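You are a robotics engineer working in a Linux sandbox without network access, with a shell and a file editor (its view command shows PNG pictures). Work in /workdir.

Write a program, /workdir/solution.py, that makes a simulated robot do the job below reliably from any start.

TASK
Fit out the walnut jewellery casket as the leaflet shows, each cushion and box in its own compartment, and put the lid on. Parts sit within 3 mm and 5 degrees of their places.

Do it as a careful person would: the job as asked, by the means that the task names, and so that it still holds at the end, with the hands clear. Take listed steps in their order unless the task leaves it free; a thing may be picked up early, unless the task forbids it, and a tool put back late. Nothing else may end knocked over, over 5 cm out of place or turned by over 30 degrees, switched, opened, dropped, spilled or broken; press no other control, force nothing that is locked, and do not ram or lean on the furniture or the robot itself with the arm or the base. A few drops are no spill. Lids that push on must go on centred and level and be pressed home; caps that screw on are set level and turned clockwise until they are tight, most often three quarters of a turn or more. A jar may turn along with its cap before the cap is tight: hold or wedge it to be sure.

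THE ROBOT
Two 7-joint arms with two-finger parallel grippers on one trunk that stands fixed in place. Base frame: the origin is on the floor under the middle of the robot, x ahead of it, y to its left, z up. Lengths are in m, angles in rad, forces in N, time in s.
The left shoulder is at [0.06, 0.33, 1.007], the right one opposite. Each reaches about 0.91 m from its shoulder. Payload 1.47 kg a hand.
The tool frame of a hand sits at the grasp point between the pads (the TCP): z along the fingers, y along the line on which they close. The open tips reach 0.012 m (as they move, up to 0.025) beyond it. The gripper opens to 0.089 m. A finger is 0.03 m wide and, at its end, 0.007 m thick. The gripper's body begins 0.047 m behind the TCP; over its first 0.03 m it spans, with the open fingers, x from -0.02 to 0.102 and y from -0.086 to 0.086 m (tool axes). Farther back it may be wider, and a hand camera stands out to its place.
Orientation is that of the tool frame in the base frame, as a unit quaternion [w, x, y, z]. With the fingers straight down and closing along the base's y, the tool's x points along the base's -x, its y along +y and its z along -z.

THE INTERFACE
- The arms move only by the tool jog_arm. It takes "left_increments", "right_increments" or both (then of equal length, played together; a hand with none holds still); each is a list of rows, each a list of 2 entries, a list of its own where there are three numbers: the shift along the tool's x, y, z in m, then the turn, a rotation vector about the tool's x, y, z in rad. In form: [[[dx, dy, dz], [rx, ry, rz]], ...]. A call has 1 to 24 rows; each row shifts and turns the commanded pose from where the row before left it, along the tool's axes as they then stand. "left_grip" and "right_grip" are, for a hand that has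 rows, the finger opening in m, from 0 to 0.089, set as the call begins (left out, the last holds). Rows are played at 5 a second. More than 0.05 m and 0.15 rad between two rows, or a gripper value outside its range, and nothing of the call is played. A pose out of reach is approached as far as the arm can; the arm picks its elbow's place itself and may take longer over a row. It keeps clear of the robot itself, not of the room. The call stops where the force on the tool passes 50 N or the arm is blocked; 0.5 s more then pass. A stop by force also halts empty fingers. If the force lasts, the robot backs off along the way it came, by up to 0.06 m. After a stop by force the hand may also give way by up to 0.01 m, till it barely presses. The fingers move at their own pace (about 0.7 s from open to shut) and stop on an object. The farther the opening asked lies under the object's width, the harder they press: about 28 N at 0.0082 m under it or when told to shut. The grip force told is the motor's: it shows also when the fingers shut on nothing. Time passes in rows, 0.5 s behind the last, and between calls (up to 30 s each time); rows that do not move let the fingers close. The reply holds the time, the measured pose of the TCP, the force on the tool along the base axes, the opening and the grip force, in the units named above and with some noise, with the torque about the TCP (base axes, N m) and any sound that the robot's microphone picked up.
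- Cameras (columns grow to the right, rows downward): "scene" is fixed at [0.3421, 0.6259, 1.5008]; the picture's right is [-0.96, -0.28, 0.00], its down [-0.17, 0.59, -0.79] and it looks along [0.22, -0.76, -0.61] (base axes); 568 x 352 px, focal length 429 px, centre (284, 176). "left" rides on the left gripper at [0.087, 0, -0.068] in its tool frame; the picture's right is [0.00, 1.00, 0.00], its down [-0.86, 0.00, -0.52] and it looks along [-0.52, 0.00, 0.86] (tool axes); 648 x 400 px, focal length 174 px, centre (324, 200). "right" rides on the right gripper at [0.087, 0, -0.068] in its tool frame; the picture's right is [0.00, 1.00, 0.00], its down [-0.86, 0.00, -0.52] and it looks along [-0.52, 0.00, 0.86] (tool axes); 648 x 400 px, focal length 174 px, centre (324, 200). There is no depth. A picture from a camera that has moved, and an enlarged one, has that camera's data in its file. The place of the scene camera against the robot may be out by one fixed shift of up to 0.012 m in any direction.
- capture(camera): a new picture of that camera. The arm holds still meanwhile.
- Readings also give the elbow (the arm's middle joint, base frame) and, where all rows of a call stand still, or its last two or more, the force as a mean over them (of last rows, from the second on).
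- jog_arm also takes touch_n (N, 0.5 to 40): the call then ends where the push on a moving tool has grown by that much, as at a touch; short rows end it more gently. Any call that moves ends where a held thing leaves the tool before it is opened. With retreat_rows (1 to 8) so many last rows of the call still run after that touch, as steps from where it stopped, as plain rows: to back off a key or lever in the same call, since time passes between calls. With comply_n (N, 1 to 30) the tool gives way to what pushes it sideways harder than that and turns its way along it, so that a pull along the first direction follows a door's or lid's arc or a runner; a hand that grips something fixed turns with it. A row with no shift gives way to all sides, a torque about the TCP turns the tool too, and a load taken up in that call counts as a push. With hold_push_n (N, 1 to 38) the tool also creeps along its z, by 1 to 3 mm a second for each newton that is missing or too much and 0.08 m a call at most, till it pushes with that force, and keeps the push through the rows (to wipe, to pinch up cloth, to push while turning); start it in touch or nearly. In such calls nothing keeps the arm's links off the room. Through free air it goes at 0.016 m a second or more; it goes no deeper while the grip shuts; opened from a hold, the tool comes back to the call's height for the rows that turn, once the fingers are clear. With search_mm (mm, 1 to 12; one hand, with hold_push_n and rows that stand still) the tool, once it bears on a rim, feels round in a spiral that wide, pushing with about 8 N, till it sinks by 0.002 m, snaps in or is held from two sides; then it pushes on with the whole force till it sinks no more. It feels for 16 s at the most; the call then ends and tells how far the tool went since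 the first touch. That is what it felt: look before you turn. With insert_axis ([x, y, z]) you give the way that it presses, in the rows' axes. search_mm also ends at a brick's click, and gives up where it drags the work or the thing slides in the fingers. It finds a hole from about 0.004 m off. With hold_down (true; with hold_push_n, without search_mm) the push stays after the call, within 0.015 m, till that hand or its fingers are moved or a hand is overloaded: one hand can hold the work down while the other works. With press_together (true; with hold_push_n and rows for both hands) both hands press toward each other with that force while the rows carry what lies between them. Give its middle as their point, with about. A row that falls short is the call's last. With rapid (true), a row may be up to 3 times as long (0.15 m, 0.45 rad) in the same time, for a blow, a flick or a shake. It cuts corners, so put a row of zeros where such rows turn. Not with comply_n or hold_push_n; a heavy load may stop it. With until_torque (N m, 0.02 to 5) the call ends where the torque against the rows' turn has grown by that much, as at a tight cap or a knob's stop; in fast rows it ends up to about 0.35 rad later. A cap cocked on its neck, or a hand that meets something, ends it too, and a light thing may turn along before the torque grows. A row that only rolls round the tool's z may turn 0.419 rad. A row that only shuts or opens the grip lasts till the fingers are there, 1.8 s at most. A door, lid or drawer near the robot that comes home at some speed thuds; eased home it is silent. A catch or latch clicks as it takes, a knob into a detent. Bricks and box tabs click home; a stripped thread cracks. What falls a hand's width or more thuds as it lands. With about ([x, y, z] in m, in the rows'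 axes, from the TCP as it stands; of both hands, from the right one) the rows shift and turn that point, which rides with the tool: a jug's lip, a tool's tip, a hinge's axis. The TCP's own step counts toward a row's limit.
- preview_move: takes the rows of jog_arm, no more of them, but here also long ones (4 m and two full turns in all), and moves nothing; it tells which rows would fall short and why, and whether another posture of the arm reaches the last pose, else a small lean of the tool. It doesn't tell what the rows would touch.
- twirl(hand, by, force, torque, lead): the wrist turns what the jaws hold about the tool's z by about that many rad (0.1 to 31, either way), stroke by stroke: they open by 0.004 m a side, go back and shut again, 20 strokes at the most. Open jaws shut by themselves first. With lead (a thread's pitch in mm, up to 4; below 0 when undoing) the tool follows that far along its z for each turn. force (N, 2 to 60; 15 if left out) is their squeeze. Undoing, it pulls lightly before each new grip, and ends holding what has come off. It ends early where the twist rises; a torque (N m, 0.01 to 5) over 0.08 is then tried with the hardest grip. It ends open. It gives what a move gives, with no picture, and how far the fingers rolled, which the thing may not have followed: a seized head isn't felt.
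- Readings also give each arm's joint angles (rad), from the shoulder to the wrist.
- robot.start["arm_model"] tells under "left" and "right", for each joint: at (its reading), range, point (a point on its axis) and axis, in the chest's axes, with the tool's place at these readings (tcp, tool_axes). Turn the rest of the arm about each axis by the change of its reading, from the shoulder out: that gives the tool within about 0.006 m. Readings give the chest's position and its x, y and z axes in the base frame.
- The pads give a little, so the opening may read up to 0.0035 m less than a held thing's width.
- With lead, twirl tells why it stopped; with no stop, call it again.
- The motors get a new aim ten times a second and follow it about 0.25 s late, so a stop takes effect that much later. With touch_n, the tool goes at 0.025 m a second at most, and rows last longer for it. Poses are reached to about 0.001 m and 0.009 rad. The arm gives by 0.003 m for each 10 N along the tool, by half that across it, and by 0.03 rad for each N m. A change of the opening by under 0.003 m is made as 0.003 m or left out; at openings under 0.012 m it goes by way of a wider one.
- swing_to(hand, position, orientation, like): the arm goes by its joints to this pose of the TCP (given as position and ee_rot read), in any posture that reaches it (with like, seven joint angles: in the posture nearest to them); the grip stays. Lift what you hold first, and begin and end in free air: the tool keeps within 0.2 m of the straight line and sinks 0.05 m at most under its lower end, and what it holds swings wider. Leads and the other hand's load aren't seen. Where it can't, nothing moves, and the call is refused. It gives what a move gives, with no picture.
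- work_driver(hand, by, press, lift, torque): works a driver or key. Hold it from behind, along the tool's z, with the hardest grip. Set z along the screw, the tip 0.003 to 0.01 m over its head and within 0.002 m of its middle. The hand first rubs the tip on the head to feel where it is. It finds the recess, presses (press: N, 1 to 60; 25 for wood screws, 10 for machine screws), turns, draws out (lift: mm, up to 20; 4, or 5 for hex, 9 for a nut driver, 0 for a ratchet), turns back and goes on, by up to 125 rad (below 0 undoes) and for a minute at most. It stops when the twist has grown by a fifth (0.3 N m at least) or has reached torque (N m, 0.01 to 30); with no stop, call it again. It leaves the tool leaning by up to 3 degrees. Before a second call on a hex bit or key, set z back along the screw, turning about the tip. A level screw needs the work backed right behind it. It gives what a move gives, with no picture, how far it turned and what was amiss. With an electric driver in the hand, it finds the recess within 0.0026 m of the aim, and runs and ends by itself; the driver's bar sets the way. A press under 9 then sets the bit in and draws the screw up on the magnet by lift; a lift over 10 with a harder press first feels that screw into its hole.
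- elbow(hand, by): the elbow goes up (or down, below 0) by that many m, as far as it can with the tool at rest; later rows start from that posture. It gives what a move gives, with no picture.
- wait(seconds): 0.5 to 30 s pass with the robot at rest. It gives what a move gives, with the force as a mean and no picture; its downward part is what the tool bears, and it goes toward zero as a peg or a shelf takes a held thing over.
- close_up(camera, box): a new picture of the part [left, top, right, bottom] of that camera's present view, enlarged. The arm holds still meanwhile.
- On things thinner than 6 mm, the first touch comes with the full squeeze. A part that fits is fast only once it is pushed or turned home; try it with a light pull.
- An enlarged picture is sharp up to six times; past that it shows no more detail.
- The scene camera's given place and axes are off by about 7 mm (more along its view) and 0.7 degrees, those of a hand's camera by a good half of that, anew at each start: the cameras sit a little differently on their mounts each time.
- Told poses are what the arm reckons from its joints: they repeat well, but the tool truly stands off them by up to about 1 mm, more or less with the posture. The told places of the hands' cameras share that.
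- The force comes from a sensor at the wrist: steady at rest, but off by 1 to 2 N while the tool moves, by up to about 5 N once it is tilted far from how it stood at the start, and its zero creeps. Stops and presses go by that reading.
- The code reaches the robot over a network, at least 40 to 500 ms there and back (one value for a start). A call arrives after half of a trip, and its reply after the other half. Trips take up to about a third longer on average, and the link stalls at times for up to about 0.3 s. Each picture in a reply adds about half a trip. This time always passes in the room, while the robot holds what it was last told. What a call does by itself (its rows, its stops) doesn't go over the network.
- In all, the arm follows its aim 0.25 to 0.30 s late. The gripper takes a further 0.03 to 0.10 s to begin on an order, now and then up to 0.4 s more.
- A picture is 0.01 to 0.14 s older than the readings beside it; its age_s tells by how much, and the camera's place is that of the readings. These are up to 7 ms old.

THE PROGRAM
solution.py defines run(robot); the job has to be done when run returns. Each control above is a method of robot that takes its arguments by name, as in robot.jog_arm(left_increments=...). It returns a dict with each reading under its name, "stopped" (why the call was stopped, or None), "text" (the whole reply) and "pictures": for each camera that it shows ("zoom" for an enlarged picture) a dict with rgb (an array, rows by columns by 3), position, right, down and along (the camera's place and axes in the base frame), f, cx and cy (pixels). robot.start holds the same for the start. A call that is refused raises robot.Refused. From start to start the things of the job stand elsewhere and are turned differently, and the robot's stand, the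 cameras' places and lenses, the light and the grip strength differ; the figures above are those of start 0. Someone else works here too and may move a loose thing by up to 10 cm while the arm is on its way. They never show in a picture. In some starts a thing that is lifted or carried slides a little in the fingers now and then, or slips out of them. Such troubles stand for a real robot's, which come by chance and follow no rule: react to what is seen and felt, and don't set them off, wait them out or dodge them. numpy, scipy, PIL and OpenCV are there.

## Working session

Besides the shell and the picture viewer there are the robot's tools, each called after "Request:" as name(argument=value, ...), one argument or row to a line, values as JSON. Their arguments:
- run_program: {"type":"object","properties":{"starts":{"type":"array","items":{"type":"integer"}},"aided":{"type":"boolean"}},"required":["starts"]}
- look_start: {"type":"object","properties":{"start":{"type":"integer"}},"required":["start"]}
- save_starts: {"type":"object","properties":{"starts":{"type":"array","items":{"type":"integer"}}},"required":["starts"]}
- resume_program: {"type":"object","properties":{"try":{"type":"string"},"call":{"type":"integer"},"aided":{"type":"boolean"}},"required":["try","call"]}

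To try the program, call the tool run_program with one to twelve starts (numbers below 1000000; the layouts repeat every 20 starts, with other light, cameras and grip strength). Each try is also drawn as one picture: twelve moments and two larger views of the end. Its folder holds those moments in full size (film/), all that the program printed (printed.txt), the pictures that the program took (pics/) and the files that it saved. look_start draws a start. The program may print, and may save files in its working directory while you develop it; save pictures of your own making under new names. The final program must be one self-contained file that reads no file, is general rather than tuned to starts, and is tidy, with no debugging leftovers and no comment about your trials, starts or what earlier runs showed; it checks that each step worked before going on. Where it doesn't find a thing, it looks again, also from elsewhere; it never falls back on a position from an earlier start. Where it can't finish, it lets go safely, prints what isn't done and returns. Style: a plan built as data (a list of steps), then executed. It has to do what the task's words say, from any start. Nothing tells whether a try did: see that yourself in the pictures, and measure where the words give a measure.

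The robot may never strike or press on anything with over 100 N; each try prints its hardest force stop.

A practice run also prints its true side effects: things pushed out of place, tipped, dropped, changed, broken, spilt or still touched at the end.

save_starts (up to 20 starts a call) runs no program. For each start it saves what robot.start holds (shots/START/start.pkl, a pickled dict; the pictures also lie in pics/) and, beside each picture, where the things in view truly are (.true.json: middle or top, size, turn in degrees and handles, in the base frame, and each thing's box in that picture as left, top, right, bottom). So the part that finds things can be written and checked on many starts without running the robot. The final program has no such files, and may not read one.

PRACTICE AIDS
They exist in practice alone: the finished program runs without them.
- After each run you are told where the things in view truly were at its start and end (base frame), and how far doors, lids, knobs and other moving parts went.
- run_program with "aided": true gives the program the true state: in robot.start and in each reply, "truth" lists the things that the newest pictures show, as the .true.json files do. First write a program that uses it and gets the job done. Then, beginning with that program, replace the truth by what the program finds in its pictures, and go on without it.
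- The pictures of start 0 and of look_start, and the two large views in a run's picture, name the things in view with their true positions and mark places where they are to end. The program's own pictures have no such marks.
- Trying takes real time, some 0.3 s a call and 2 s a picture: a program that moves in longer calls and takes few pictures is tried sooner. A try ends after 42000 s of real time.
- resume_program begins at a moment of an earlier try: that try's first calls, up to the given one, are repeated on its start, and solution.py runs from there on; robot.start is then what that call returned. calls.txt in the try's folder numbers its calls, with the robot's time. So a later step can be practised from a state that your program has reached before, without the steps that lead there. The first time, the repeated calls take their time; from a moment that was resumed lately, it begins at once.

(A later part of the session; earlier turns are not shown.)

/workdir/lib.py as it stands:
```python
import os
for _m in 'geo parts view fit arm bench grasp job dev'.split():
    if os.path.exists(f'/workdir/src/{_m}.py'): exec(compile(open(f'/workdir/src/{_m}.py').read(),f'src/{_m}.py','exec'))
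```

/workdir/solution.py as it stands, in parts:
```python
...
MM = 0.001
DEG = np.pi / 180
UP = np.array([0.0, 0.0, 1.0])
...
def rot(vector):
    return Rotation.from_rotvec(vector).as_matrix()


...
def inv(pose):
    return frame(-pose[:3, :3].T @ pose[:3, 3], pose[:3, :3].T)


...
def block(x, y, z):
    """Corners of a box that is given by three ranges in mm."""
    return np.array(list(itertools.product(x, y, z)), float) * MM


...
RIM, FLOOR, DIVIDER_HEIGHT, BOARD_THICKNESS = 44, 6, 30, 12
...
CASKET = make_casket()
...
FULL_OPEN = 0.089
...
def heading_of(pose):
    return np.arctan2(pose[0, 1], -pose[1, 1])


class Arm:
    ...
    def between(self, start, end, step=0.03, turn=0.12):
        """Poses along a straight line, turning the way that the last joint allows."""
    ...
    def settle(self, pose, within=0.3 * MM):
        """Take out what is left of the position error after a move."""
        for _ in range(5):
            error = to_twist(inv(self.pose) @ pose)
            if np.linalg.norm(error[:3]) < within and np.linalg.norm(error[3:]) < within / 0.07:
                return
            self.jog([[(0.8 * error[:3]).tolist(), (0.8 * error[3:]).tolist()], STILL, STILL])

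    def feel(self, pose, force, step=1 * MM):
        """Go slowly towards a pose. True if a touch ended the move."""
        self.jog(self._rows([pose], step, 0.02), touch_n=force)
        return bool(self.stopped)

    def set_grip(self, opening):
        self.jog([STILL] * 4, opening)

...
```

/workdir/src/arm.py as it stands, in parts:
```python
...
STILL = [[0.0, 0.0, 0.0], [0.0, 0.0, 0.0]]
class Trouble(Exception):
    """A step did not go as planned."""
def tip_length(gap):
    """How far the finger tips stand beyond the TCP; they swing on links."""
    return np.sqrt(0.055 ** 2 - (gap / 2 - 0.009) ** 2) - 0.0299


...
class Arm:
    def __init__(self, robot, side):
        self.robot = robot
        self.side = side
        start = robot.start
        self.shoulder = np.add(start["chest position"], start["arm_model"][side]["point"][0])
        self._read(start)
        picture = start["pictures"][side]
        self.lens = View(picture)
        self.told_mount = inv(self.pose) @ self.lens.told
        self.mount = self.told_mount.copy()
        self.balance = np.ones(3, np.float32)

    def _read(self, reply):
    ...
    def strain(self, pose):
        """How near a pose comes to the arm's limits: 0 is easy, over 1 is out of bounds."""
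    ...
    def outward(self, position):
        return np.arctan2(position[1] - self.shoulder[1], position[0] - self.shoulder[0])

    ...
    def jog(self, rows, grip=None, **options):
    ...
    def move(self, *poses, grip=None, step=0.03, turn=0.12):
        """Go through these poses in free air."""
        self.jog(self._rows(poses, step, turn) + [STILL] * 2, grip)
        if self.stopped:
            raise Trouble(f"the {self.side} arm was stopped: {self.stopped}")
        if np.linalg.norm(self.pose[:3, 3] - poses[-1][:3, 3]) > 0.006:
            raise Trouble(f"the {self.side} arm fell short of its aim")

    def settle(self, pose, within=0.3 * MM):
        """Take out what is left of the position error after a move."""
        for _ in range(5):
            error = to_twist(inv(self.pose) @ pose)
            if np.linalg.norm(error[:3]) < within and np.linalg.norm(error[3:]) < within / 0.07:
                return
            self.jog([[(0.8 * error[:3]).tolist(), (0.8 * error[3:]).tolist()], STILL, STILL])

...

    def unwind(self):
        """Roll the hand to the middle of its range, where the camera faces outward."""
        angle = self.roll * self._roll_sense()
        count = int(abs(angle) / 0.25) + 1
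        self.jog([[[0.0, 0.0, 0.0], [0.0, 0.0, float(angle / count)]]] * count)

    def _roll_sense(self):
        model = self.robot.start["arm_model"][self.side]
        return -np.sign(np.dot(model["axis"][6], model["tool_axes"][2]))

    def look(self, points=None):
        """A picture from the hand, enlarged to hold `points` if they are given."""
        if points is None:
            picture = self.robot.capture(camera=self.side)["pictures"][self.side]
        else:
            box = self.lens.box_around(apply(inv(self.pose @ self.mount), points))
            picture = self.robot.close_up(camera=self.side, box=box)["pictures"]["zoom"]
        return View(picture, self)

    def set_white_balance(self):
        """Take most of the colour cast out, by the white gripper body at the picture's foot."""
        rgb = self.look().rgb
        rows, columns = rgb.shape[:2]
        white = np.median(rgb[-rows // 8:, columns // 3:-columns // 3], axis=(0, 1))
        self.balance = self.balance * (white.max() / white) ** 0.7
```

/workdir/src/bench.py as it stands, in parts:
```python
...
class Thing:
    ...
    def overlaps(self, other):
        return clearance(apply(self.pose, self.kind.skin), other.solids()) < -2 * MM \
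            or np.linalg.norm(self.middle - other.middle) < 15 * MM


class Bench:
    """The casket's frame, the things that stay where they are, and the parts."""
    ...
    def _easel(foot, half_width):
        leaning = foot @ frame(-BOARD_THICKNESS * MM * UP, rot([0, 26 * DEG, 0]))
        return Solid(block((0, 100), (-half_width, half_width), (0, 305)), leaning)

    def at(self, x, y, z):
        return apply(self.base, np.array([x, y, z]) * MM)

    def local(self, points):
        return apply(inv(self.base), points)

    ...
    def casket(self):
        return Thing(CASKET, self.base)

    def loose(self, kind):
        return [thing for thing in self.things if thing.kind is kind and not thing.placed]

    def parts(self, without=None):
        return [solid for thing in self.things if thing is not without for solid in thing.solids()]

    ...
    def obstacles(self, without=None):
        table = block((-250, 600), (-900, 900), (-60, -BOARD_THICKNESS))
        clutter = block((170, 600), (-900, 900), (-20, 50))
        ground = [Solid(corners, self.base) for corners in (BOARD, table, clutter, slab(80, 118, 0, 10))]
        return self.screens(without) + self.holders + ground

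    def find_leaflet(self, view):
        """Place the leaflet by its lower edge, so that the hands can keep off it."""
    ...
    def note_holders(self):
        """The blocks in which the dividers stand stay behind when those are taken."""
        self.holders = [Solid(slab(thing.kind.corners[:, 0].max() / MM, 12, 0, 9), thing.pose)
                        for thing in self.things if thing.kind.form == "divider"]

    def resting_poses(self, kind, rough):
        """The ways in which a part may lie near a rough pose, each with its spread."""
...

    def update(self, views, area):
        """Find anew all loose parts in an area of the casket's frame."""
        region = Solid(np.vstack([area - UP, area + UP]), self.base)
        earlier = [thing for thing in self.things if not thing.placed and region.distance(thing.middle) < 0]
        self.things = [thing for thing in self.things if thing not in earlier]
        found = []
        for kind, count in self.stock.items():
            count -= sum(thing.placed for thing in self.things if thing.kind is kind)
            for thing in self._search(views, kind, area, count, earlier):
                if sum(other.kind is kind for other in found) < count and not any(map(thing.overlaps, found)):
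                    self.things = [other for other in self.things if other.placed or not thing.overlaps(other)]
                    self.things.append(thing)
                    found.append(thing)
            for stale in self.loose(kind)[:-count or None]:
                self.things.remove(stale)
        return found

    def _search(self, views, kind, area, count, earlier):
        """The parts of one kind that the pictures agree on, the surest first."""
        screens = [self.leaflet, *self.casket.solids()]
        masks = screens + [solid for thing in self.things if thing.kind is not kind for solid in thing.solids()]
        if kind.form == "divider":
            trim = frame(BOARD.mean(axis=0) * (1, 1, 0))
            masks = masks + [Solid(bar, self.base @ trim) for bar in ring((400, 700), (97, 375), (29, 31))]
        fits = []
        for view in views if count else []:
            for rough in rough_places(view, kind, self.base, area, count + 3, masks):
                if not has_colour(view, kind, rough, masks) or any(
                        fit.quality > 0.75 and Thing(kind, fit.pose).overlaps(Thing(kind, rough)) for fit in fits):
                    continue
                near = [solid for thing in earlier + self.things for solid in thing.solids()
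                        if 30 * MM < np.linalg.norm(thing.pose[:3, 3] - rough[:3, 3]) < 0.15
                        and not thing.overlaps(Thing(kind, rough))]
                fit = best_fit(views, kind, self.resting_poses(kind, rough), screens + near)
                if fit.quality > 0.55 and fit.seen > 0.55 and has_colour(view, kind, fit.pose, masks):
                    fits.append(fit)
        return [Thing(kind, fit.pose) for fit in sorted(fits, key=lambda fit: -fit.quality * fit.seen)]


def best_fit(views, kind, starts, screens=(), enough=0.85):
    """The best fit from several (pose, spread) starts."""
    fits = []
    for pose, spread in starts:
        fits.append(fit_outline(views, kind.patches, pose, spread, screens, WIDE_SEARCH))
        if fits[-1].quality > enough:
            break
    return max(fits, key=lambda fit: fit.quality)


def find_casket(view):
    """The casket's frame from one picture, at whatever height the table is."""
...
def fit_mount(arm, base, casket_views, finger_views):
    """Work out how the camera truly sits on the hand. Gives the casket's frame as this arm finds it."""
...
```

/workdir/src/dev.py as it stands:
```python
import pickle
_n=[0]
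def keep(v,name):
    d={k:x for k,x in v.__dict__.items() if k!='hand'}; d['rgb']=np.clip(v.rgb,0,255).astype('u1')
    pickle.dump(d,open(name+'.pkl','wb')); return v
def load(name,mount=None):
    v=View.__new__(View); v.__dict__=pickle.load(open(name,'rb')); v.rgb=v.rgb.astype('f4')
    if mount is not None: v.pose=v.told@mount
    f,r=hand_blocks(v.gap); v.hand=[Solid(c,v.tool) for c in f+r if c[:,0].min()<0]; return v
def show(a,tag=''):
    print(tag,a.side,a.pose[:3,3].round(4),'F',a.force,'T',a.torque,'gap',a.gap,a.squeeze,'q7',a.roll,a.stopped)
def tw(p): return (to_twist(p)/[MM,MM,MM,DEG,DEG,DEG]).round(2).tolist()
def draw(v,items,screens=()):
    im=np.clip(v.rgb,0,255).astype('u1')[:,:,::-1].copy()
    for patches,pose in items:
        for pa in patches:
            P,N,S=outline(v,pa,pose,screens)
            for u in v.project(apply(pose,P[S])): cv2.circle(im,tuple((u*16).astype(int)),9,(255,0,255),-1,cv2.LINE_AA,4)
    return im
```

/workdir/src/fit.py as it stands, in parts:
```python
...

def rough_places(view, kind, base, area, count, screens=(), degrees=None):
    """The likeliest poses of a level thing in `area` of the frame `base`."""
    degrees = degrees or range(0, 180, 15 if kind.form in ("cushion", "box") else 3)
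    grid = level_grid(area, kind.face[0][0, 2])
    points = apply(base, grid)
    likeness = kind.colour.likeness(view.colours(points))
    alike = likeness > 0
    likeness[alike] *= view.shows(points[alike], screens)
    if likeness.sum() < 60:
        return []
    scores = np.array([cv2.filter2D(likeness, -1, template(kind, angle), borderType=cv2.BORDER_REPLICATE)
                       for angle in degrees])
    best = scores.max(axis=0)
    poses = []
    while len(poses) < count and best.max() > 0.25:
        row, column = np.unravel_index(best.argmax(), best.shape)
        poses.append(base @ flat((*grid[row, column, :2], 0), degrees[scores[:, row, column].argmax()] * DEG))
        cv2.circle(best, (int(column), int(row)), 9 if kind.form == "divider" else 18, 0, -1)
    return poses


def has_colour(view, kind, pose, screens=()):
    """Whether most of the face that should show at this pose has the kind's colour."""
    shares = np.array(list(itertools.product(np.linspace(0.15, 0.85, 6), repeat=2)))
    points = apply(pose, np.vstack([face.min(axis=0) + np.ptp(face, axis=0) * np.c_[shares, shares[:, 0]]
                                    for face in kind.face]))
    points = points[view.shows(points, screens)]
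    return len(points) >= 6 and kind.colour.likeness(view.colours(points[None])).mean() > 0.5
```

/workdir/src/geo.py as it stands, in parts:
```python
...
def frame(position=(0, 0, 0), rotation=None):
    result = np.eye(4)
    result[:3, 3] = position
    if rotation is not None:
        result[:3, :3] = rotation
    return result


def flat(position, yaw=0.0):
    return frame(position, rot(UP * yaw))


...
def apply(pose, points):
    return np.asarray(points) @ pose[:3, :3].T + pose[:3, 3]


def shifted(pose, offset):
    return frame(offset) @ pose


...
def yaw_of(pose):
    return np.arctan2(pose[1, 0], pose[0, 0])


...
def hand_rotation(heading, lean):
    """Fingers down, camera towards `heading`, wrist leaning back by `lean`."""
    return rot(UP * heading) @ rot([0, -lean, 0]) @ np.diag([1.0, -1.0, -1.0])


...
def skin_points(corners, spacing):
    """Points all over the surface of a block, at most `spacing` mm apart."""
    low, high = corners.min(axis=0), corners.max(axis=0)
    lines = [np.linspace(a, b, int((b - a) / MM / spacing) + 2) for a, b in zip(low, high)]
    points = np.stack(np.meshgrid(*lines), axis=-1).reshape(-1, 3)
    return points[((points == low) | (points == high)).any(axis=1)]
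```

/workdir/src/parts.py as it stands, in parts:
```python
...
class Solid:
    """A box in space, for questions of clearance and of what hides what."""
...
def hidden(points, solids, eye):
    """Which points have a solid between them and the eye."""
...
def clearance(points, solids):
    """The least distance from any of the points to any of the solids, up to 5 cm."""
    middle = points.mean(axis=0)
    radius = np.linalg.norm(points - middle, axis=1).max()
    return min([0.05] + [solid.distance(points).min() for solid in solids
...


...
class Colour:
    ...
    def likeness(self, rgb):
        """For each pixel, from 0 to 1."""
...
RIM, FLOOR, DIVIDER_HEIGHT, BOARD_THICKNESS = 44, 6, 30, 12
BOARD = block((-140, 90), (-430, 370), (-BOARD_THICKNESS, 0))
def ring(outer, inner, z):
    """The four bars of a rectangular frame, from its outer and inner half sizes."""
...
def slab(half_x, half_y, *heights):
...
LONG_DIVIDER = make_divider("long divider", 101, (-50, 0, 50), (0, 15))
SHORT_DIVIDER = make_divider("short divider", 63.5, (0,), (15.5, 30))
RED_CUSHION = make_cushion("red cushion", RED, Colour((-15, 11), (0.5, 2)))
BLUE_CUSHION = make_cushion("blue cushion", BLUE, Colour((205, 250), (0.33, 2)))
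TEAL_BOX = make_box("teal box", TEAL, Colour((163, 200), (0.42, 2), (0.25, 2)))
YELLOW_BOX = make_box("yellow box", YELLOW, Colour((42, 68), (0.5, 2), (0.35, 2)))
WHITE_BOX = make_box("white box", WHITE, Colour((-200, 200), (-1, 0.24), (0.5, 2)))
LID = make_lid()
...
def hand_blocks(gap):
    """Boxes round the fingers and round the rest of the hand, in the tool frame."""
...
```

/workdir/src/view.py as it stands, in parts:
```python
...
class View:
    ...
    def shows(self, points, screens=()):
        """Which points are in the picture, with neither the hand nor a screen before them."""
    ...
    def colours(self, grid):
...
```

View /workdir/v/a.png

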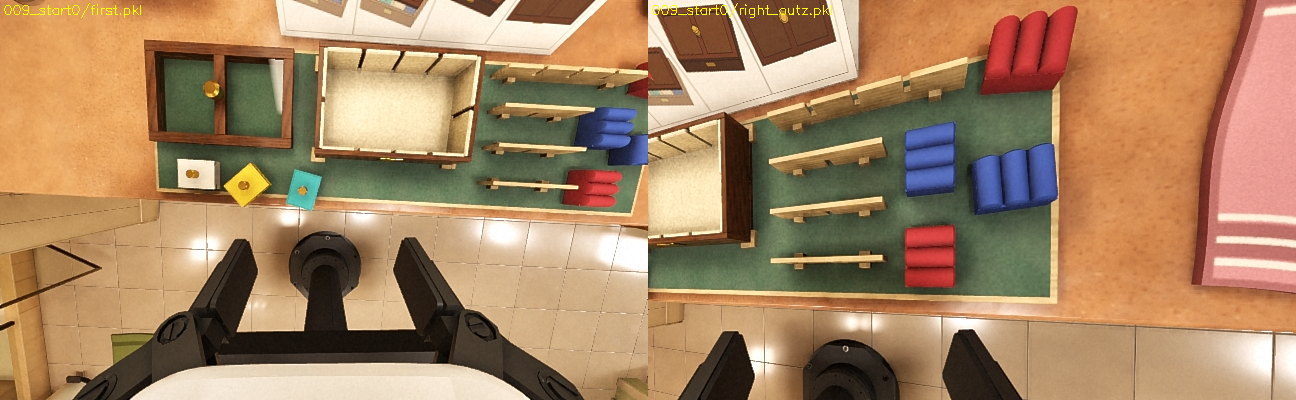

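```bash
cd /workdir && python - <<'E'
b=open('src/bench.py').read()
a=b.index("    def update(self"); c=b.index("def best_fit")
b=b[:a]+'''    def update(self, views, area, kinds):
        """Look for loose parts in an area of the casket's frame. Gives those that are found."""
        self.things = [thing for thing in self.things if thing.placed or not self._gone(thing, views)]
        found = []
        for kind in kinds:
            count = self.stock[kind] - sum(thing.placed for thing in self.things if thing.kind is kind)
            for thing in self._search(views, kind, area, count):
                settled = found + [other for other in self.things if other.placed]
                if sum(other.kind is kind for other in found) < count and not any(map(thing.overlaps, settled)):
                    self.things = [other for other in self.things if not thing.overlaps(other)] + [thing]
                    found.append(thing)
            for stale in self.loose(kind)[:-count or None]:
                self.things.remove(stale)
        return found

    def _gone(self, thing, views):
        shares = [colour_share(view, thing.kind, thing.pose, self.screens(thing)) for view in views]
        return max((share for share in shares if share is not None), default=1) < 0.4

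    def _search(self, views, kind, area, count):
        """The parts of one kind that the pictures agree on, the surest first."""
        screens = [self.leaflet, *self.casket.solids()]
        masks = screens + [solid for thing in self.things if thing.kind is not kind or thing.placed
                           for solid in thing.solids()]
        if kind.form == "divider":
            middle = self.base @ frame(BOARD.mean(axis=0) * (1, 1, 0))
            masks += [Solid(trim, middle) for trim in ring((400, 700), (103, 388), (0, 1))]
        fits = []
        for view in views:
            for rough in rough_places(view, kind, self.base, area, count + 2, masks):
                sure = [Thing(kind, fit.pose) for fit in fits if fit.quality * fit.seen > 0.7]
                if len(sure) >= count or any(map(Thing(kind, rough).overlaps, sure)) \\
                        or (colour_share(view, kind, rough, masks) or 0) < 0.5:
                    continue
                near = [solid for thing in self.things if not thing.overlaps(Thing(kind, rough))
                        for solid in thing.solids()]
                fit = best_fit(views, kind, self.resting_poses(kind, rough), screens + near)
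                if fit.quality > 0.55 and fit.seen > 0.55 and (colour_share(view, kind, fit.pose, masks) or 0) > 0.5:
                    fits.append(fit)
        return [Thing(kind, fit.pose) for fit in sorted(fits, key=lambda fit: -fit.quality * fit.seen)]


'''+b[c:]
b=b.replace('''        if kind.form == "divider":
            middle = self.base @ frame(BOARD.mean(axis=0) * (1, 1, 0))
            masks += [Solid(trim, middle) for trim in ring((400, 700), (103, 388), (0, 1))]
        fits = []
        for view in views:
            for rough in rough_places(view, kind, self.base, area, count + 2, masks):
''','''        middle = self.base @ frame(BOARD.mean(axis=0) * (1, 1, 0))
        lookalikes = [Solid(trim, middle) for trim in ring((600, 900), (105, 390), (-1, 0))] \\
            + self.casket.solids() if kind.form == "divider" else []
        fits = []
        for view in views:
            for rough in rough_places(view, kind, self.base, area, count + 2, masks, lookalikes):
''')
open('src/bench.py','w').write(b)
f=open('src/fit.py').read()
f=f.replace("count, screens=(), degrees=None):","count, screens=(), lookalikes=(), degrees=None):")
f=f.replace('''    """The likeliest poses of a level thing in `area` of the frame `base`."""''','''    """The likeliest poses of a level thing in `area` of the frame `base`.

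    What shows against the `lookalikes`, solids of the thing's own colour, is left out.
    """''')
f=f.replace('''    alike = likeness > 0
    likeness[alike] *= view.shows(points[alike], screens)
''','''    alike, eye = likeness > 0, view.pose[:3, 3]
    likeness[alike] *= view.shows(points[alike], screens) & ~hidden(2 * points[alike] - eye, lookalikes, eye)
''')
f=f.replace("def has_colour(","def colour_share(").replace('"""Whether most of the face that should show at this pose has the kind\'s colour."""','"""How much of the face at this pose has the kind\'s colour; None if it is out of sight."""')
f=f.replace("    return len(points) >= 6 and kind.colour.likeness(view.colours(points[None])).mean() > 0.5","    return kind.colour.likeness(view.colours(points[None])).mean() if len(points) >= 10 else None")
open('src/fit.py','w').write(f)
a=open('src/arm.py').read()
s=a.index("    def unwind(self)"); e=a.index("    def look(self")
a=a[:s]+'''    def unwind(self):
        """Go to the parking place, rolling the hand so that its camera faces outward."""
        model = self.robot.start["arm_model"][self.side]
        shift = (self.parking[:3, 3] - self.pose[:3, 3]) @ self.pose[:3, :3]
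        self.jog([[(shift / 16).tolist(), STILL[1]]] * 16)
        angle = -self.roll * np.sign(np.dot(model["axis"][6], model["tool_axes"][2]))
        self.jog([[STILL[0], [0.0, 0.0, float(angle / 12)]]] * 12)
        self.move(self.parking)

    def aimed(self, eye, rotation):
        """The pose of the tool that puts its camera at `eye`."""
        return frame(eye - rotation @ self.mount[:3, 3], rotation)

'''+a[e:]
a=a.replace('''        self._read(start)
''','''        self.sign = np.sign(self.shoulder[1])
        self.parking = frame((0.34, 0.4 * self.sign, 1.08), hand_rotation(0, 10 * DEG))
        self._read(start)
''').replace("within / 0.07","within / 0.1")
open('src/arm.py','w').write(a)
E
cat > src/grasp.py <<'E'
# --------------------------------------------------------------------------
# Choosing a hand and a way to hold a part
# --------------------------------------------------------------------------

HALF_TURN = flat((0, 0, 0), np.pi)
LEANS = (0, 10, 20, 27, 34, 40, -10)
RELEASE_PLAY = 6 * MM


@dataclass
class Grasp:
    arm: Arm
    tool: np.ndarray    # the TCP in the part's frame
    width: float
    opening: float
    goal: np.ndarray    # where the part is to end
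    drop: float         # how far above its goal the part is let go


@functools.lru_cache(maxsize=None)
def hand_skin(gap_mm):
    fingers, rest = hand_blocks(gap_mm * MM)
    return (np.vstack([skin_points(corners, 4) for corners in fingers]),
            np.vstack([skin_points(corners, 16) for corners in rest]))


def hand_clearance(tool, gap, solids):
    """The room round the hand, its bulkier parts counting as 4 mm nearer than they are."""
    fingers, rest = hand_skin(round(gap / MM))
    return min(clearance(apply(tool, fingers), solids), clearance(apply(tool, rest), solids) - 4 * MM)


def holds(kind):
    """Each way to hold a part: the TCP in its frame, the width gripped, and how poor a way it is."""
    if kind.form == "divider":
        spots = [(x, 15, heading, 5, abs(x) / 300) for x in (-75, -40, -27, 27, 40, 75) for heading in (0, 180)
                 if abs(x) in ((27, 75) if kind is LONG_DIVIDER else (27, 40))]
    elif kind.form == "cushion":
        spots = [(0, 19, 0, 43, 0), (0, 19, 180, 43, 0), (0, 16, 90, 55.5, 0.25), (0, 16, 270, 55.5, 0.25)]
    else:
        tip, width = (21.5, 12.8) if kind.form == "box" else (19, 22)
        spots = [(0, tip, heading, width, 0) for heading in range(0, 360, 15)]
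    for (x, tip, heading, width, penalty), lean in itertools.product(spots, LEANS):
        to_low_corner = np.clip(lean * 0.4, -10, 10) * MM
        tool = frame(np.array([x, 0, tip]) * MM, hand_rotation(heading * DEG, lean * DEG)) \
            @ frame((to_low_corner, 0, -tip_length(width * MM)))
        rise = (15 * MM - abs(to_low_corner)) * abs(np.sin(lean * DEG))
        yield shifted(tool, UP * rise), width * MM, penalty + abs(lean - 5) / 70


def choose_grasp(bench, arms, thing, goal):
    """The easiest grasp that takes a part from where it lies to `goal`, or None."""
    options = []
    for tool, width, penalty in holds(thing.kind):
        for arm in arms:
            at_pick = arm.strain(shifted(thing.pose @ tool, 0.03 * UP))
            for end in (goal, goal @ HALF_TURN) if at_pick < 1 else ():
                at_goal = arm.strain(shifted(end @ tool, 0.045 * UP))
                if at_goal < 1:
                    options.append((penalty + (at_pick ** 3 + at_goal ** 3) / 2, arm, tool, width, end))
    options.sort(key=lambda option: option[0])
    solids = bench.obstacles(thing)
    in_casket = np.all(np.abs(bench.local(goal[:3, 3]))[:2] < (0.07, 0.1))
    for room, play in ((2.5 * MM, 14 * MM), (1.5 * MM, 8 * MM), (0.5 * MM, 5 * MM)):
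        for _, arm, tool, width, end in options:
            drop = 0.0
            if thing.kind.form == "cushion" and in_casket:
                tips = bench.local(apply(end @ tool, hand_skin(round(width / MM))[0]))[:, 2].min()
                drop = (RIM + 1.6) * MM - tips
            if hand_clearance(shifted(end @ tool, drop * UP), width + RELEASE_PLAY, solids) > min(room, 1.5 * MM) \
                    and all(hand_clearance(thing.pose @ shifted(tool, rise * UP), width + play, solids) > room
                            for rise in (0, 0.012, 0.03)):
                return Grasp(arm, tool, width, width + play, end, drop)
    return None


def free_spots(bench, thing, near):
    """Level poses on the mat where there is room for a part, nearest to the point `near` first."""
    solids = bench.screens(thing) + bench.holders + [Solid(slab(76, 116, 0, 10), bench.base)]
    spots = [bench.at(x, y, 0) for x in (-108, -70, -15, 40) for y in range(-390, 340, 40)]
    for spot in sorted(spots, key=lambda spot: np.linalg.norm(spot - near)):
        for turn in (90, 0, 60, 120, 30, 150):
            pose = flat(spot, yaw_of(bench.base) + turn * DEG)
            if clearance(apply(pose, thing.kind.skin), solids) > 3 * MM:
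                yield pose


def choose_relay(bench, arms, thing, goal):
    """A grasp that takes a part to a free spot from which it can be brought to `goal`."""
    start = thing.pose
    for spot in itertools.islice(free_spots(bench, thing, bench.at(-108, 0, 0)), 40):
        thing.pose = spot
        onward = choose_grasp(bench, arms, thing, goal)
        thing.pose = start
        grasp = onward and choose_grasp(bench, arms, thing, spot)
        if grasp:
            return grasp
    raise Trouble(f"no hand can take the {thing.kind.name} from where it lies")
E
cat > t6.py <<'E'
from lib import *
import json,time,sys
STOCK={}
def goal(C,x,y,z,t): return C@flat(np.array([x,y,z])*MM,t*DEG)
for s in [int(x) for x in sys.argv[1:]] or range(20):
    st=pickle.load(open(f'shots/{s}/start.pkl','rb'))
    class Rb: start=st
    A=[Arm(Rb,k) for k in('right','left')]
    T={}
    for c in ('scene','left','right'):
        for x in json.load(open(f'/workdir/shots/{s}/pics/000_{c}.true.json'))['things']:
            if 'size' in x: T[(x['name'],tuple(x['centre']))]=x
    T=list(T.values()); d=T[0]
    C=flat([*d['centre'][:2],d['foot_top_z'][0]],(d['yaw']+90)*DEG)@frame([-.0655,.254,0])
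    B=Bench(C,STOCK); B.leaflet=B._easel(C@frame((.111,-.03,0)),235)
    ks={'long divider':[LONG_DIVIDER],'short divider':[SHORT_DIVIDER]*3,'ring cushion':[RED_CUSHION]*2+[BLUE_CUSHION]*2,'enamel earring box':[WHITE_BOX,YELLOW_BOX,TEAL_BOX],'glazed casket lid':[LID]}
    for t in T:
        if t['name'] not in ks: continue
        k=ks[t['name']].pop(0); R=rot(UP*(t['yaw']+(0 if k.form=='divider' else 90))*DEG)
        off=B.local(np.array(t['centre']))-BOARD.mean(0); ax=(np.abs(off)-np.ptp(BOARD,axis=0)/2)[:2].argmax()
        R=rot(np.cross(UP,C[:3,ax]*np.sign(off[ax]))*t['tilt']*DEG)@R
        B.things.append(Thing(k,frame(t['centre'],R)@frame((0,0,-.015 if k is not LID else -.018))))
    B.note_holders(); o=[]; t0=time.time()
    for k,g in [(LONG_DIVIDER,(0,0,6,90))]+[(SHORT_DIVIDER,(0,y,6,0)) for y in(50,0,-50)]+[(BLUE_CUSHION,(x,-75,6,0)) for x in(31.25,-31.25)]+[(RED_CUSHION,(x,75,6,0)) for x in(31.25,-31.25)]+[(TEAL_BOX,(-31.25,25,6,0)),(YELLOW_BOX,(31.25,-25,6,0)),(WHITE_BOX,(31.25,25,6,0)),(LID,(0,0,38,0))]:
        G=goal(C,*g); th=B.loose(k)[0]
        def d(gr): return f"{gr.arm.side[0]}{np.arccos(-gr.tool[2,2])/DEG:.0f}"+('' if gr.opening-gr.width>.013 else f'p{(gr.opening-gr.width)*1000:.0f}')+('w' if gr.width>.05 else '')
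        gr=choose_grasp(B,A,th,G); w=k.name[:2]+':'
        if not gr:
            try:
                gr=choose_relay(B,A,th,G); th.pose=gr.goal; w+=d(gr)+'>>'; gr=choose_grasp(B,A,th,G)
            except Trouble: w+='FAIL'
        o.append(w+(d(gr) if gr else '')); th.pose=G; th.placed=True
    print(s,*o,round(time.time()-t0,1))
E
export OMP_NUM_THREADS=1 OPENBLAS_NUM_THREADS=1; python t6.py
```

```text
0 lo:r10 sh:r0 sh:r10 sh:r10 bl:r10w bl:r0 re:r10 re:r10 te:r0 ye:r10 wh:r27 li:l20 0.4
1 lo:r10 sh:r10 sh:r10 sh:l10 bl:r10 bl:r0 re:r20 re:r10 te:l0 ye:l10 wh:l10 li:l0 0.4
2 lo:r10 sh:r10 sh:r10 sh:r10 bl:r10 bl:r0 re:l0w re:r10 te:l0 ye:l10 wh:l10 li:l10 0.4
3 lo:r10 sh:r10 sh:l10 sh:l0 bl:l10w bl:r0 re:l20 re:r10 te:l0 ye:l0 wh:l0 li:l0 0.5
4 lo:r20 sh:r10 sh:r10 sh:r10 bl:r10 bl:r10 re:l34w re:r20 te:l0 ye:l10 wh:l10 li:l10 0.4
5 lo:r27 sh:r20 sh:r10 sh:r10 bl:r20 bl:r10 re:l40w re:r27 te:l10 ye:l27 wh:l27 li:l10 0.4
6 lo:r20 sh:l10 sh:l10 sh:l0 bl:r34p8w bl:r10 re:l20 re:r20 te:l0 ye:l0 wh:l0 li:l0 0.4
7 lo:r20 sh:l10 sh:l0 sh:l0 bl:r10 bl:r10 re:l10 re:r27 te:l0 ye:l0 wh:l0 li:l0 0.4
8 lo:r10 sh:l10 sh:l10 sh:l0 bl:r10 bl:r0 re:l20 re:r27 te:l0 ye:l0 wh:l0 li:l0 0.3
9 lo:r0 sh:r10 sh:r0 sh:l10 bl:r10w bl:r0 re:r10 re:r0 te:l0 ye:l10 wh:l10 li:l10 0.4
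10 lo:r34 sh:r34 sh:r20 sh:l10 bl:r20 bl:r10 re:l27 re:r40w te:l10 ye:l27 wh:l27 li:l10 0.4
11 lo:r0 sh:r0 sh:r10 sh:r10 bl:r0 bl:r0 re:r10 re:r10 te:r0 ye:r10 wh:l27 li:l20 0.3
12 lo:r34 sh:r27 sh:r20 sh:r10 bl:r20 bl:r10 re:l40w re:r34 te:l0 ye:l27 wh:l27 li:l10 0.4
13 lo:r10 sh:r10 sh:r10 sh:l10 bl:r10 bl:r0w re:r20 re:r10 te:l0 ye:l10 wh:l0 li:l0 0.4
14 lo:r10 sh:r10 sh:r10 sh:l0 bl:r10 bl:r0w re:r34 re:r20 te:l0 ye:l10 wh:l10 li:l0 0.4
15 lo:r10 sh:r10 sh:l10 sh:l0 bl:r10 bl:r0 re:l27w re:r10 te:l0 ye:l0 wh:l0 li:l0 0.4
16 lo:r10 sh:r10 sh:l10 sh:l0 bl:r10 bl:r0 re:l20 re:r10 te:l0 ye:l10 wh:l0 li:l0 0.4
17 lo:r34 sh:r27 sh:l10 sh:l0 bl:r20 bl:r10 re:l20 re:r34 te:l0 ye:l10 wh:l10 li:l10 0.4
18 lo:r10 sh:r20 sh:l10 sh:l0 bl:r10 bl:r10 re:l20 re:r27w te:l0 ye:l10 wh:l10 li:l10 0.4
19 lo:r10 sh:r10 sh:r10 sh:l10 bl:r0 bl:r0 re:r20w re:r40 te:l0 ye:l10 wh:l10 li:l10 0.4
```

```bash
cd /workdir && python - <<'E'
g=open('src/grasp.py').read()
g=g.replace('''            at_pick = arm.strain(shifted(thing.pose @ tool, 0.03 * UP))
''','''            at_pick = arm.strain(shifted(thing.pose @ tool, 0.03 * UP))
            across = max(0, -arm.sign * thing.pose[1, 3])
''').replace("penalty + (at_pick ** 3","penalty + across + (at_pick ** 3")
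open('src/grasp.py','w').write(g)
E
cat > src/job.py <<'E'
# --------------------------------------------------------------------------
# The job
# --------------------------------------------------------------------------

@dataclass
class Step:
    kind: Kind
    where: str
    place: tuple        # of the part's foot, in mm in the casket's frame
    turn: float = 0     # in degrees

    def __str__(self):
        return f"{self.kind.name}, {self.where}"


FRONT, BACK = -31.25, 31.25
PLAN = [
    Step(LONG_DIVIDER, "lengthwise", (0, 0, FLOOR), 90),
    Step(SHORT_DIVIDER, "right slots", (0, -50, FLOOR)),
    Step(SHORT_DIVIDER, "middle slots", (0, 0, FLOOR)),
    Step(SHORT_DIVIDER, "left slots", (0, 50, FLOOR)),
    Step(BLUE_CUSHION, "back right", (BACK, -75, FLOOR)),
    Step(BLUE_CUSHION, "front right", (FRONT, -75, FLOOR)),
    Step(RED_CUSHION, "back left", (BACK, 75, FLOOR)),
    Step(RED_CUSHION, "front left", (FRONT, 75, FLOOR)),
    Step(TEAL_BOX, "front, second from the left", (FRONT, 25, FLOOR)),
    Step(YELLOW_BOX, "back, third from the left", (BACK, -25, FLOOR)),
    Step(WHITE_BOX, "back, second from the left", (BACK, 25, FLOOR)),
    Step(LID, "on the rim", (0, 0, RIM - 6)),
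]

SMALL_KINDS = (RED_CUSHION, BLUE_CUSHION, TEAL_BOX, YELLOW_BOX, WHITE_BOX)
ALL_KINDS = (LID, *SMALL_KINDS, LONG_DIVIDER, SHORT_DIVIDER)
SURVEY = [block((-150, 130), y, (0,)) for y in ((90, 440), (-140, 140), (-490, -140))]
OUTSKIRTS = [block((-190, 200), y, (0,)) for y in ((-620, -280), (-330, 10), (-10, 330), (250, 590))]
NUDGES = [(0, 0), (0.7, 0), (-0.7, 0), (0, 0.7), (0, -0.7), (1.4, 0), (-1.4, 0)]
CARRY_HEIGHT = 60 * MM
TRIES = 6


class Fitter:
    def __init__(self, robot):
        self.arms = [Arm(robot, "right"), Arm(robot, "left")]
        self.bench = None
        self.held = None        # the part in the hand
        self.grasp = None
        self.in_hand = None     # its pose in the tool frame

    # Getting ready

    def prepare(self):
        for arm in self.arms:
            arm.unwind()
            arm.set_white_balance()
        stock = {kind: sum(step.kind is kind for step in PLAN) for kind in ALL_KINDS}
        self.bench = Bench(self.locate_casket(), stock)
        for arm in self.arms:
            self.calibrate(arm)
        for area in SURVEY:
            self.scan(area, ALL_KINDS, 0.26)
        self.bench.note_holders()

    def locate_casket(self):
        arm = self.arms[0]
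        for eye in ((0.57, 0.02, 1.12), (0.6, 0.12, 1.14), (0.6, -0.12, 1.14), (0.52, 0, 1.2)):
            arm.move(arm.aimed(eye, hand_rotation(0, 25 * DEG)))
            base = find_casket(arm.look())
            if base is not None:
                return base
        raise Trouble("the casket was not found")

    def calibrate(self, arm):
        bench, casket_views, finger_views = self.bench, [], []
        self.go_over(arm, bench.at(-40, 0, 260))
        bench.find_leaflet(arm.look())
        for x, y, heading, lean in ((-60, 10, 30, 30), (-100, 40, -20, 8), (-20, 40, -80, 30)):
            self.travel(arm, bench.base @ frame((x * MM, y * MM * arm.sign, 0.11),
                                                hand_rotation(heading * DEG * arm.sign, lean * DEG)))
            casket_views.append(arm.look(apply(bench.base, slab(80, 118, 0, RIM))))
        self.travel(arm, bench.base @ frame((0, -0.01 * arm.sign, 0.09), hand_rotation(-60 * DEG * arm.sign, 30 * DEG)))
        for gap in (15, 50):
            arm.set_grip(gap * MM)
            finger_views.append(arm.look(apply(arm.pose, slab(24, gap / 2 + 16, -14, 32))))
        bench.base = fit_mount(arm, bench.base, casket_views, finger_views)

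    # Moving about

    def other(self, arm):
        return self.arms[arm is self.arms[0]]

    def travel(self, arm, goal, grip=None):
        """Go up, across and down to a pose, clear of everything on the bench."""
        gap = max(arm.gap, grip or 0)
        carried = self.held is not None and self.grasp.arm is arm
        lowest = apply(self.in_hand, self.held.kind.skin) if carried else hand_skin(round(gap / MM))[0]
        solids = self.bench.obstacles(self.held)

        def raised(pose, height):
            return shifted(pose, UP * max(0, height - self.bench.local(apply(pose, lowest))[:, 2].min()))

        def risk(route):
            poses = [pose for leg in zip(route, route[1:]) for pose in arm.between(*leg)][:-1]
            room = min([0.01] + [min(hand_clearance(pose, gap, solids), clearance(apply(pose, lowest), solids))
                                 for pose in poses])
            return (0.01 - room) / 0.005 + max([1] + [arm.strain(pose) for pose in poses]) - 1

        routes = []
        for rise, retreat in itertools.product((0, 0.04), (0, 0.04, 0.08, 0.15)):
            first, last = raised(arm.pose, CARRY_HEIGHT + rise), raised(goal, CARRY_HEIGHT + rise)
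            way = arm.between(first, last)
            route = [first, shifted(way[(len(way) - 1) // 2], (-retreat, 0, 0)), last]
            routes.append((risk(route), route))
            if routes[-1][0] <= 0:
                break
        least, route = min(routes, key=lambda option: option[0])
        if least > 2:
            raise Trouble(f"there is no clear way for the {arm.side} arm")
        other = self.other(arm)
        if min(np.linalg.norm(pose[:2, 3] - other.pose[:2, 3]) for pose in route) < 0.25 \
                or arm.sign * (goal[1, 3] - other.pose[1, 3]) < 0.18:
            self.park(other)
        if grip is not None and np.linalg.norm(route[0][:3, 3] - arm.pose[:3, 3]) > 2 * MM:
            arm.move(route[0])
        arm.move(*route, goal, grip=grip, step=0.02 if carried else 0.035, turn=0.1 if carried else 0.14)

    def park(self, arm):
        if np.linalg.norm(arm.pose[:3, 3] - arm.parking[:3, 3]) > 0.02:
            lifted = shifted(arm.pose, UP * max(0, 0.12 - self.bench.local(arm.pose[:3, 3])[2]))
            back = (arm.parking[:3, 3] - lifted[:3, 3]) * 0.3
            arm.move(lifted, shifted(lifted, back), arm.parking, step=0.04, turn=0.14)

    def go_over(self, arm, eye):
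        """Bring a camera to a point above the bench, or as near to it as the arm can."""
        inward = (arm.shoulder - eye) * (1, 1, 0)
        solids = self.bench.obstacles()
        for short, lean, turn in itertools.product(np.arange(0, 0.3, 0.025), (12, 22, 32), (0, 30, -30)):
            heading = (arm.outward(eye) + yaw_of(self.bench.base)) / 2 + turn * DEG
            pose = arm.aimed(eye + short * inward / np.linalg.norm(inward), hand_rotation(heading, lean * DEG))
            if arm.strain(pose) < 0.95 and hand_clearance(pose, FULL_OPEN, solids) > 15 * MM:
                return self.travel(arm, pose, FULL_OPEN)
        raise Trouble(f"the {arm.side} camera cannot get over the bench")

    def watcher(self, arm):
        """The other arm, brought to where it sees the casket from its own side."""
        other = self.other(arm)
        rotation = self.bench.base[:3, :3] @ rot([-20 * DEG * other.sign, 0, 0]) @ hand_rotation(0, 30 * DEG)
        pose = other.aimed(self.bench.at(-130, 330 * other.sign, 260), rotation)
        if np.linalg.norm(pose[:3, 3] - other.pose[:3, 3]) > 0.01:
            self.travel(other, pose, FULL_OPEN)
        return other

    # Finding and measuring

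    def scan(self, area, kinds, height, arm=None):
        """Look at an area of the casket's frame from two places. Gives the parts found there."""
        middle = apply(self.bench.base, area.mean(axis=0))
        arm = arm or min(self.arms, key=lambda arm: np.linalg.norm(arm.shoulder - middle))
        shown = area + np.sign(area - area.mean(axis=0)) * (0.04, 0.04, 0) + 0.02 * UP
        views = []
        for offset in ((-0.06, -0.035 * arm.sign, height), (0, 0.035 * arm.sign, height)):
            self.go_over(arm, middle + offset)
            views.append(arm.look(apply(self.bench.base, shown)))
        return self.bench.update(views, area, kinds)

    def inspect(self, thing, arm):
        """Look closely at where a part was last seen. Gives it as it lies now, or None."""
        corners = self.bench.local(thing.corners) / MM
        area = block(*zip(corners.min(axis=0)[:2] - 35, corners.max(axis=0)[:2] + 35), (0,))
        found = self.scan(area, dict.fromkeys((*SMALL_KINDS, thing.kind)), 0.2, arm)
        if thing in self.bench.things:
            self.bench.things.remove(thing)
        return min((other for other in found if other.kind is thing.kind),
                   key=lambda other: np.linalg.norm(other.middle - thing.middle), default=None)

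    def find(self, kind, goal):
        """A loose part of this kind, freshly measured; the handiest one if there are several."""
        last_seen = goal[:3, 3]
        areas = [list(SURVEY), list(OUTSKIRTS)]
        while True:
            choices = [(thing, choose_grasp(self.bench, self.arms, thing, goal)) for thing in self.bench.loose(kind)]
            for thing, grasp in sorted(choices, key=lambda choice: choice[1].cost if choice[1] else np.inf):
                fresh = self.inspect(thing, grasp and grasp.arm)
                if fresh:
                    return fresh
                last_seen = thing.middle
            left = areas[0] or areas[1]
            if not left:
                raise Trouble(f"no {kind.name} was found")
            left.sort(key=lambda area: -np.linalg.norm(area.mean(axis=0) - self.bench.local(last_seen)))
            self.scan(left.pop(), ALL_KINDS, 0.26)

    def still_there(self, arm, thing):
        """Measure a part from close by. False if it is not where it was."""
        view = arm.look(thing.corners)
        fit = fit_outline([view], thing.kind.patches, thing.pose, (2, 2, 0.4, 0.3, 0.3, 2), self.bench.screens(thing))
        if fit.quality > 0.55:
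            thing.pose = fit.pose
        return fit.quality > 0.55

    def casket_views(self, arm, thing):
        """Pictures of the casket and a part from both hands, their poses set right by the casket."""
        bench, views = self.bench, []
        for viewer in (arm, self.watcher(arm)):
            view = viewer.look(np.vstack([bench.casket.corners, thing.corners]))
            if viewer is not arm:
                view.hand += [Solid(corners, arm.pose) for group in hand_blocks(arm.gap) for corners in group]
            fit = fit_outline([view], CASKET.patches, bench.base, (2, 2, 2, 0.2, 0.2, 0.5),
                              bench.parts(thing) + thing.solids(), about=bench.base @ RIM_CENTRE)
            if fit.quality > 0.6:
                view.pose = bench.base @ inv(fit.pose) @ view.pose
            views.append(view)
        return views

    # Handling

    def pick(self, thing, grasp):
        arm = grasp.arm

        def over(height):
            return thing.pose @ shifted(grasp.tool, height * UP)

        self.travel(arm, over(0.03), grasp.opening)
        if not self.still_there(arm, thing):
            raise Trouble(f"the {thing.kind.name} is not where it was")
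        arm.move(over(0.02), step=0.005)
        arm.settle(over(0.02), 0.5 * MM)
        if arm.feel(over(0), 4, 3 * MM):
            raise Trouble(f"the fingers met something at the {thing.kind.name}")
        if not self.still_there(arm, thing):
            raise Trouble(f"the {thing.kind.name} is not between the fingers")
        arm.settle(over(0), 0.5 * MM)
        arm.set_grip(grasp.width - 8.5 * MM)
        if abs(arm.gap - grasp.width) > 3 * MM:
            arm.set_grip(grasp.opening)
            raise Trouble(f"the fingers did not close on the {thing.kind.name}")
        self.held, self.grasp, self.in_hand = thing, grasp, inv(grasp.tool)
        arm.move(shifted(arm.pose, 0.02 * UP), step=0.005)

    def measure_held(self):
        arm, thing = self.grasp.arm, self.held
        thing.pose = arm.pose @ self.in_hand
        views = self.casket_views(arm, thing)
        fit = fit_outline(views, thing.kind.patches, thing.pose, (3, 1.5, 3, 1, 4, 3),
                          self.bench.screens(thing), (6, 4, 2.5, 1.5, 1, 0.7, 0.5), arm.pose)
        if fit.quality < 0.5:
            raise Trouble(f"the {thing.kind.name} does not show in the fingers")
        thing.pose, self.in_hand = fit.pose, inv(arm.pose) @ fit.pose

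    def line_up(self, pose):
        """Bring the held part to a pose over the casket, by sight."""
        arm, thing = self.grasp.arm, self.held
        for _ in range(3):
            arm.move(pose @ inv(self.in_hand), step=0.005, turn=0.04)
            arm.settle(pose @ inv(self.in_hand))
            self.measure_held()
            if np.abs(thing.corners - apply(pose, thing.kind.corners))[:, :2].max() < 0.5 * MM:
                return

    def insert(self):
        arm, grasp = self.grasp.arm, self.grasp
        to_mouth = UP * ((RIM + 3) * MM - self.bench.local(grasp.goal[:3, 3])[2])
        self.travel(arm, shifted(grasp.goal, to_mouth + 0.012 * UP) @ inv(self.in_hand))
        self.measure_held()
        for nudge in NUDGES:
            goal = grasp.goal @ frame((*np.multiply(nudge, MM), 0))
            self.line_up(shifted(goal, to_mouth))
            arm.feel(shifted(goal, UP * (grasp.drop or -2.5 * MM)) @ inv(self.in_hand), 5, 2 * MM)
            if (arm.pose @ self.in_hand)[2, 3] - goal[2, 3] < grasp.drop + 1.5 * MM:
                return
            arm.move(shifted(goal, to_mouth) @ inv(self.in_hand), step=0.005)
        raise Trouble(f"the {self.held.kind.name} does not go in")

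    def put_down(self, pose):
        arm = self.grasp.arm
        self.travel(arm, shifted(pose, 0.02 * UP) @ inv(self.in_hand))
        arm.feel(shifted(pose, -5 * MM * UP) @ inv(self.in_hand), 4, 2 * MM)

    def release(self):
        arm, thing = self.grasp.arm, self.held
        thing.pose, self.held = arm.pose @ self.in_hand, None
        arm.set_grip(self.grasp.width + RELEASE_PLAY)
        arm.move(shifted(arm.pose, 0.045 * UP), step=0.01)

    def misfit(self, arm, thing, goal):
        """How a released part lies against its goal: the offsets of its corners."""
        starts = [(shifted(goal, height * MM * UP), (3, 3, 6, 5, 5, 3)) for height in (0, 8, 16, 24)]
        fit = best_fit(self.casket_views(arm, Thing(thing.kind, goal)), thing.kind, starts, self.bench.screens(thing), 0.7)
        if fit.quality < 0.4:
            raise Trouble(f"the {thing.kind.name} does not show in its place")
        thing.pose = fit.pose
        return thing.corners - apply(goal, thing.kind.corners)

    def carry_out(self, step):
        goal = self.bench.base @ flat(np.multiply(step.place, MM), step.turn * DEG)
        thing = self.find(step.kind, goal)
        grasp = choose_grasp(self.bench, self.arms, thing, goal)
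        self.pick(thing, grasp)
        self.insert()
        self.release()
        thing.pose = grasp.goal
        self.misfit(grasp.arm, thing, grasp.goal)
        thing.pose, thing.placed = grasp.goal, True


def run(robot):
    fitter = Fitter(robot)
    fitter.prepare()
    for step in PLAN:
        for _ in range(3):
            try:
                fitter.carry_out(step)
                break
            except Trouble as trouble:
                print(f"{step}: {trouble}")
                if fitter.held or 'its place' in str(trouble):
                    return
    for arm in fitter.arms:
        fitter.park(arm)
E
cat > src/trace.py <<'E'
# dev only: logs to log.txt, keeps views and fit overlays
import time as _time
_log=open('log.txt','w'); _S={'pic':0,'call':0,'clock':0,'F':None,'quiet':0}
def log(*a): print(f"[c{_S['call']} t{_S['clock']:.0f}]",*a,file=_log,flush=True)
def _rel(p):
    b=_S['F'].bench if _S['F'] else None
    return tw(inv(b.base)@p if b else p)
def _wrap(cls,name,after=None,before=None):
    f=getattr(cls,name)
    def g(self,*a,**k):
        if before: before(self,*a,**k)
        r=f(self,*a,**k)
        if after: after(self,r,*a,**k)
        return r
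    setattr(cls,name,g)
def _looked(a,v,*x,**k):
    _S['call']+=1; _S['pic']+=1; v.n=_S['pic']; v.side=a.side; keep(v,f"v{v.n:03d}")
def _readed(a,r,reply):
    _S['call']+=1; _S['clock']=reply.get('clock',0)
    snd=[l for l in reply.get('text','').split('\n') if 'sound' in l.lower() or 'heard' in l.lower()]
    if a.stopped or snd: log('   stop',a.side,a.stopped,snd,'F',a.force.tolist(),'gap',a.gap)
_wrap(Arm,'look',_looked); _wrap(Arm,'_read',_readed)
_wrap(Fitter,'__init__',lambda s,r,*a:(_S.update(F=s,call=0)))
def _th(t): return f"{t.kind.name}{np.round(_rel(t.pose)).astype(int).tolist()}"
def _state(): 
    F=_S['F']; b=F.bench
    return dict(base=b.base,things=[(t.kind.name,t.pose,t.placed) for t in b.things],leaflet=b.leaflet.__dict__,holders=[h.__dict__ for h in b.holders])
def _upd(b,views,area,kinds):
    _S['quiet']=1; _S['t']=_time.process_time(); pickle.dump((_state(),[v.n for v in views],area,[k.name for k in kinds]),open(f'u{views[0].n:03d}.pkl','wb'))
def _upded(b,r,views,*a): _S['quiet']=0; log(' scan',[v.n for v in views],f"{_time.process_time()-_S['t']:.0f}s",*map(_th,r))
_wrap(Bench,'update',_upded,_upd)
_wrap(Fitter,'calibrate',lambda s,r,a:(_S.update(quiet=0),log('cal',a.side,tw(inv(a.told_mount)@a.mount),tw(s.bench.base),'leaf',(s.bench.leaflet.half[1]*1e3).round())),lambda *a:_S.update(quiet=1))
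_wrap(Fitter,'locate_casket',None,lambda *a:_S.update(quiet=1))
_wrap(Fitter,'carry_out',None,lambda s,step:log('STEP',step))
_wrap(Fitter,'pick',lambda s,r,t,g:log(' picked gap',g.arm.gap,g.arm.squeeze,'F',g.arm.force.tolist()),lambda s,t,g:log(' pick',_th(t),g.arm.side,'at',(g.tool[:3,3]*1e3).round().tolist(),'head',round(heading_of(g.tool)/DEG),'lean',round(np.arccos(-g.tool[2,2])/DEG),'w',g.width,round(g.opening,4),'drop',round(g.drop,4)))
_wrap(Fitter,'measure_held',lambda s,r:log('  held vs goal',tw(inv(s.grasp.goal)@s.held.pose),'slip',tw(s.grasp.tool@s.in_hand)))
_wrap(Arm,'feel',lambda a,r,p,*x,**k:log('  feel',r,'left',tw(inv(p)@a.pose)[:3],'F',a.force.tolist(),'T',a.torque.tolist(),*(('part',tw(inv(_S['F'].grasp.goal)@a.pose@_S['F'].in_hand)) if _S['F'].held else ())))
_wrap(Fitter,'misfit',lambda s,r,a,t,g:log('  lies',tw(inv(g)@t.pose)))
_fit=fit_outline
def fit_outline(views,patches,pose,spread,screens=(),*a,**k):
    F=_fit(views,patches,pose,spread,screens,*a,**k)
    if not _S['quiet']:
        c=patches is CASKET.patches
        log('    fit',[v.n for v in views],'casket' if c else '',f'q{F.quality:.2f} s{F.seen:.2f}',tw(inv(pose)@F.pose))
        for v in views:
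            key=(v.n,c)
            if F.quality>=_S.get(key,0):
                _S[key]=F.quality; cv2.imwrite(f"f{v.n:03d}{'c' if c else ''}.jpg",draw(v,[(patches,F.pose)],screens),[cv2.IMWRITE_JPEG_QUALITY,93])
    return F
_T=Trouble.__init__
Trouble.__init__=lambda s,m:(_T(s,m),log('TROUBLE',m))[0]
E
cat > build.sh <<'E'
#!/bin/bash
# build.sh [dev]
cd /workdir; python - "$1" <<'P'
import sys
mods='geo parts view fit arm bench grasp job'.split()+(['dev','trace'] if sys.argv[1]=='dev' else [])
open('solution.py','w').write('\n\n\n'.join(open(f'src/{m}.py').read().strip() for m in mods)+'\n')
P
python -m py_compile solution.py && wc -l solution.py
E
chmod +x build.sh; python - <<'E'
g=open('/workdir/src/grasp.py').read()
g=g.replace("is let go\n","is let go\n    cost: float\n").replace("for _, arm, tool, width, end in options","for cost, arm, tool, width, end in options").replace("end, drop)","end, drop, cost - room / MM)")
open('/workdir/src/grasp.py','w').write(g)
E
./build.sh dev
```

```text
1405 solution.py
```

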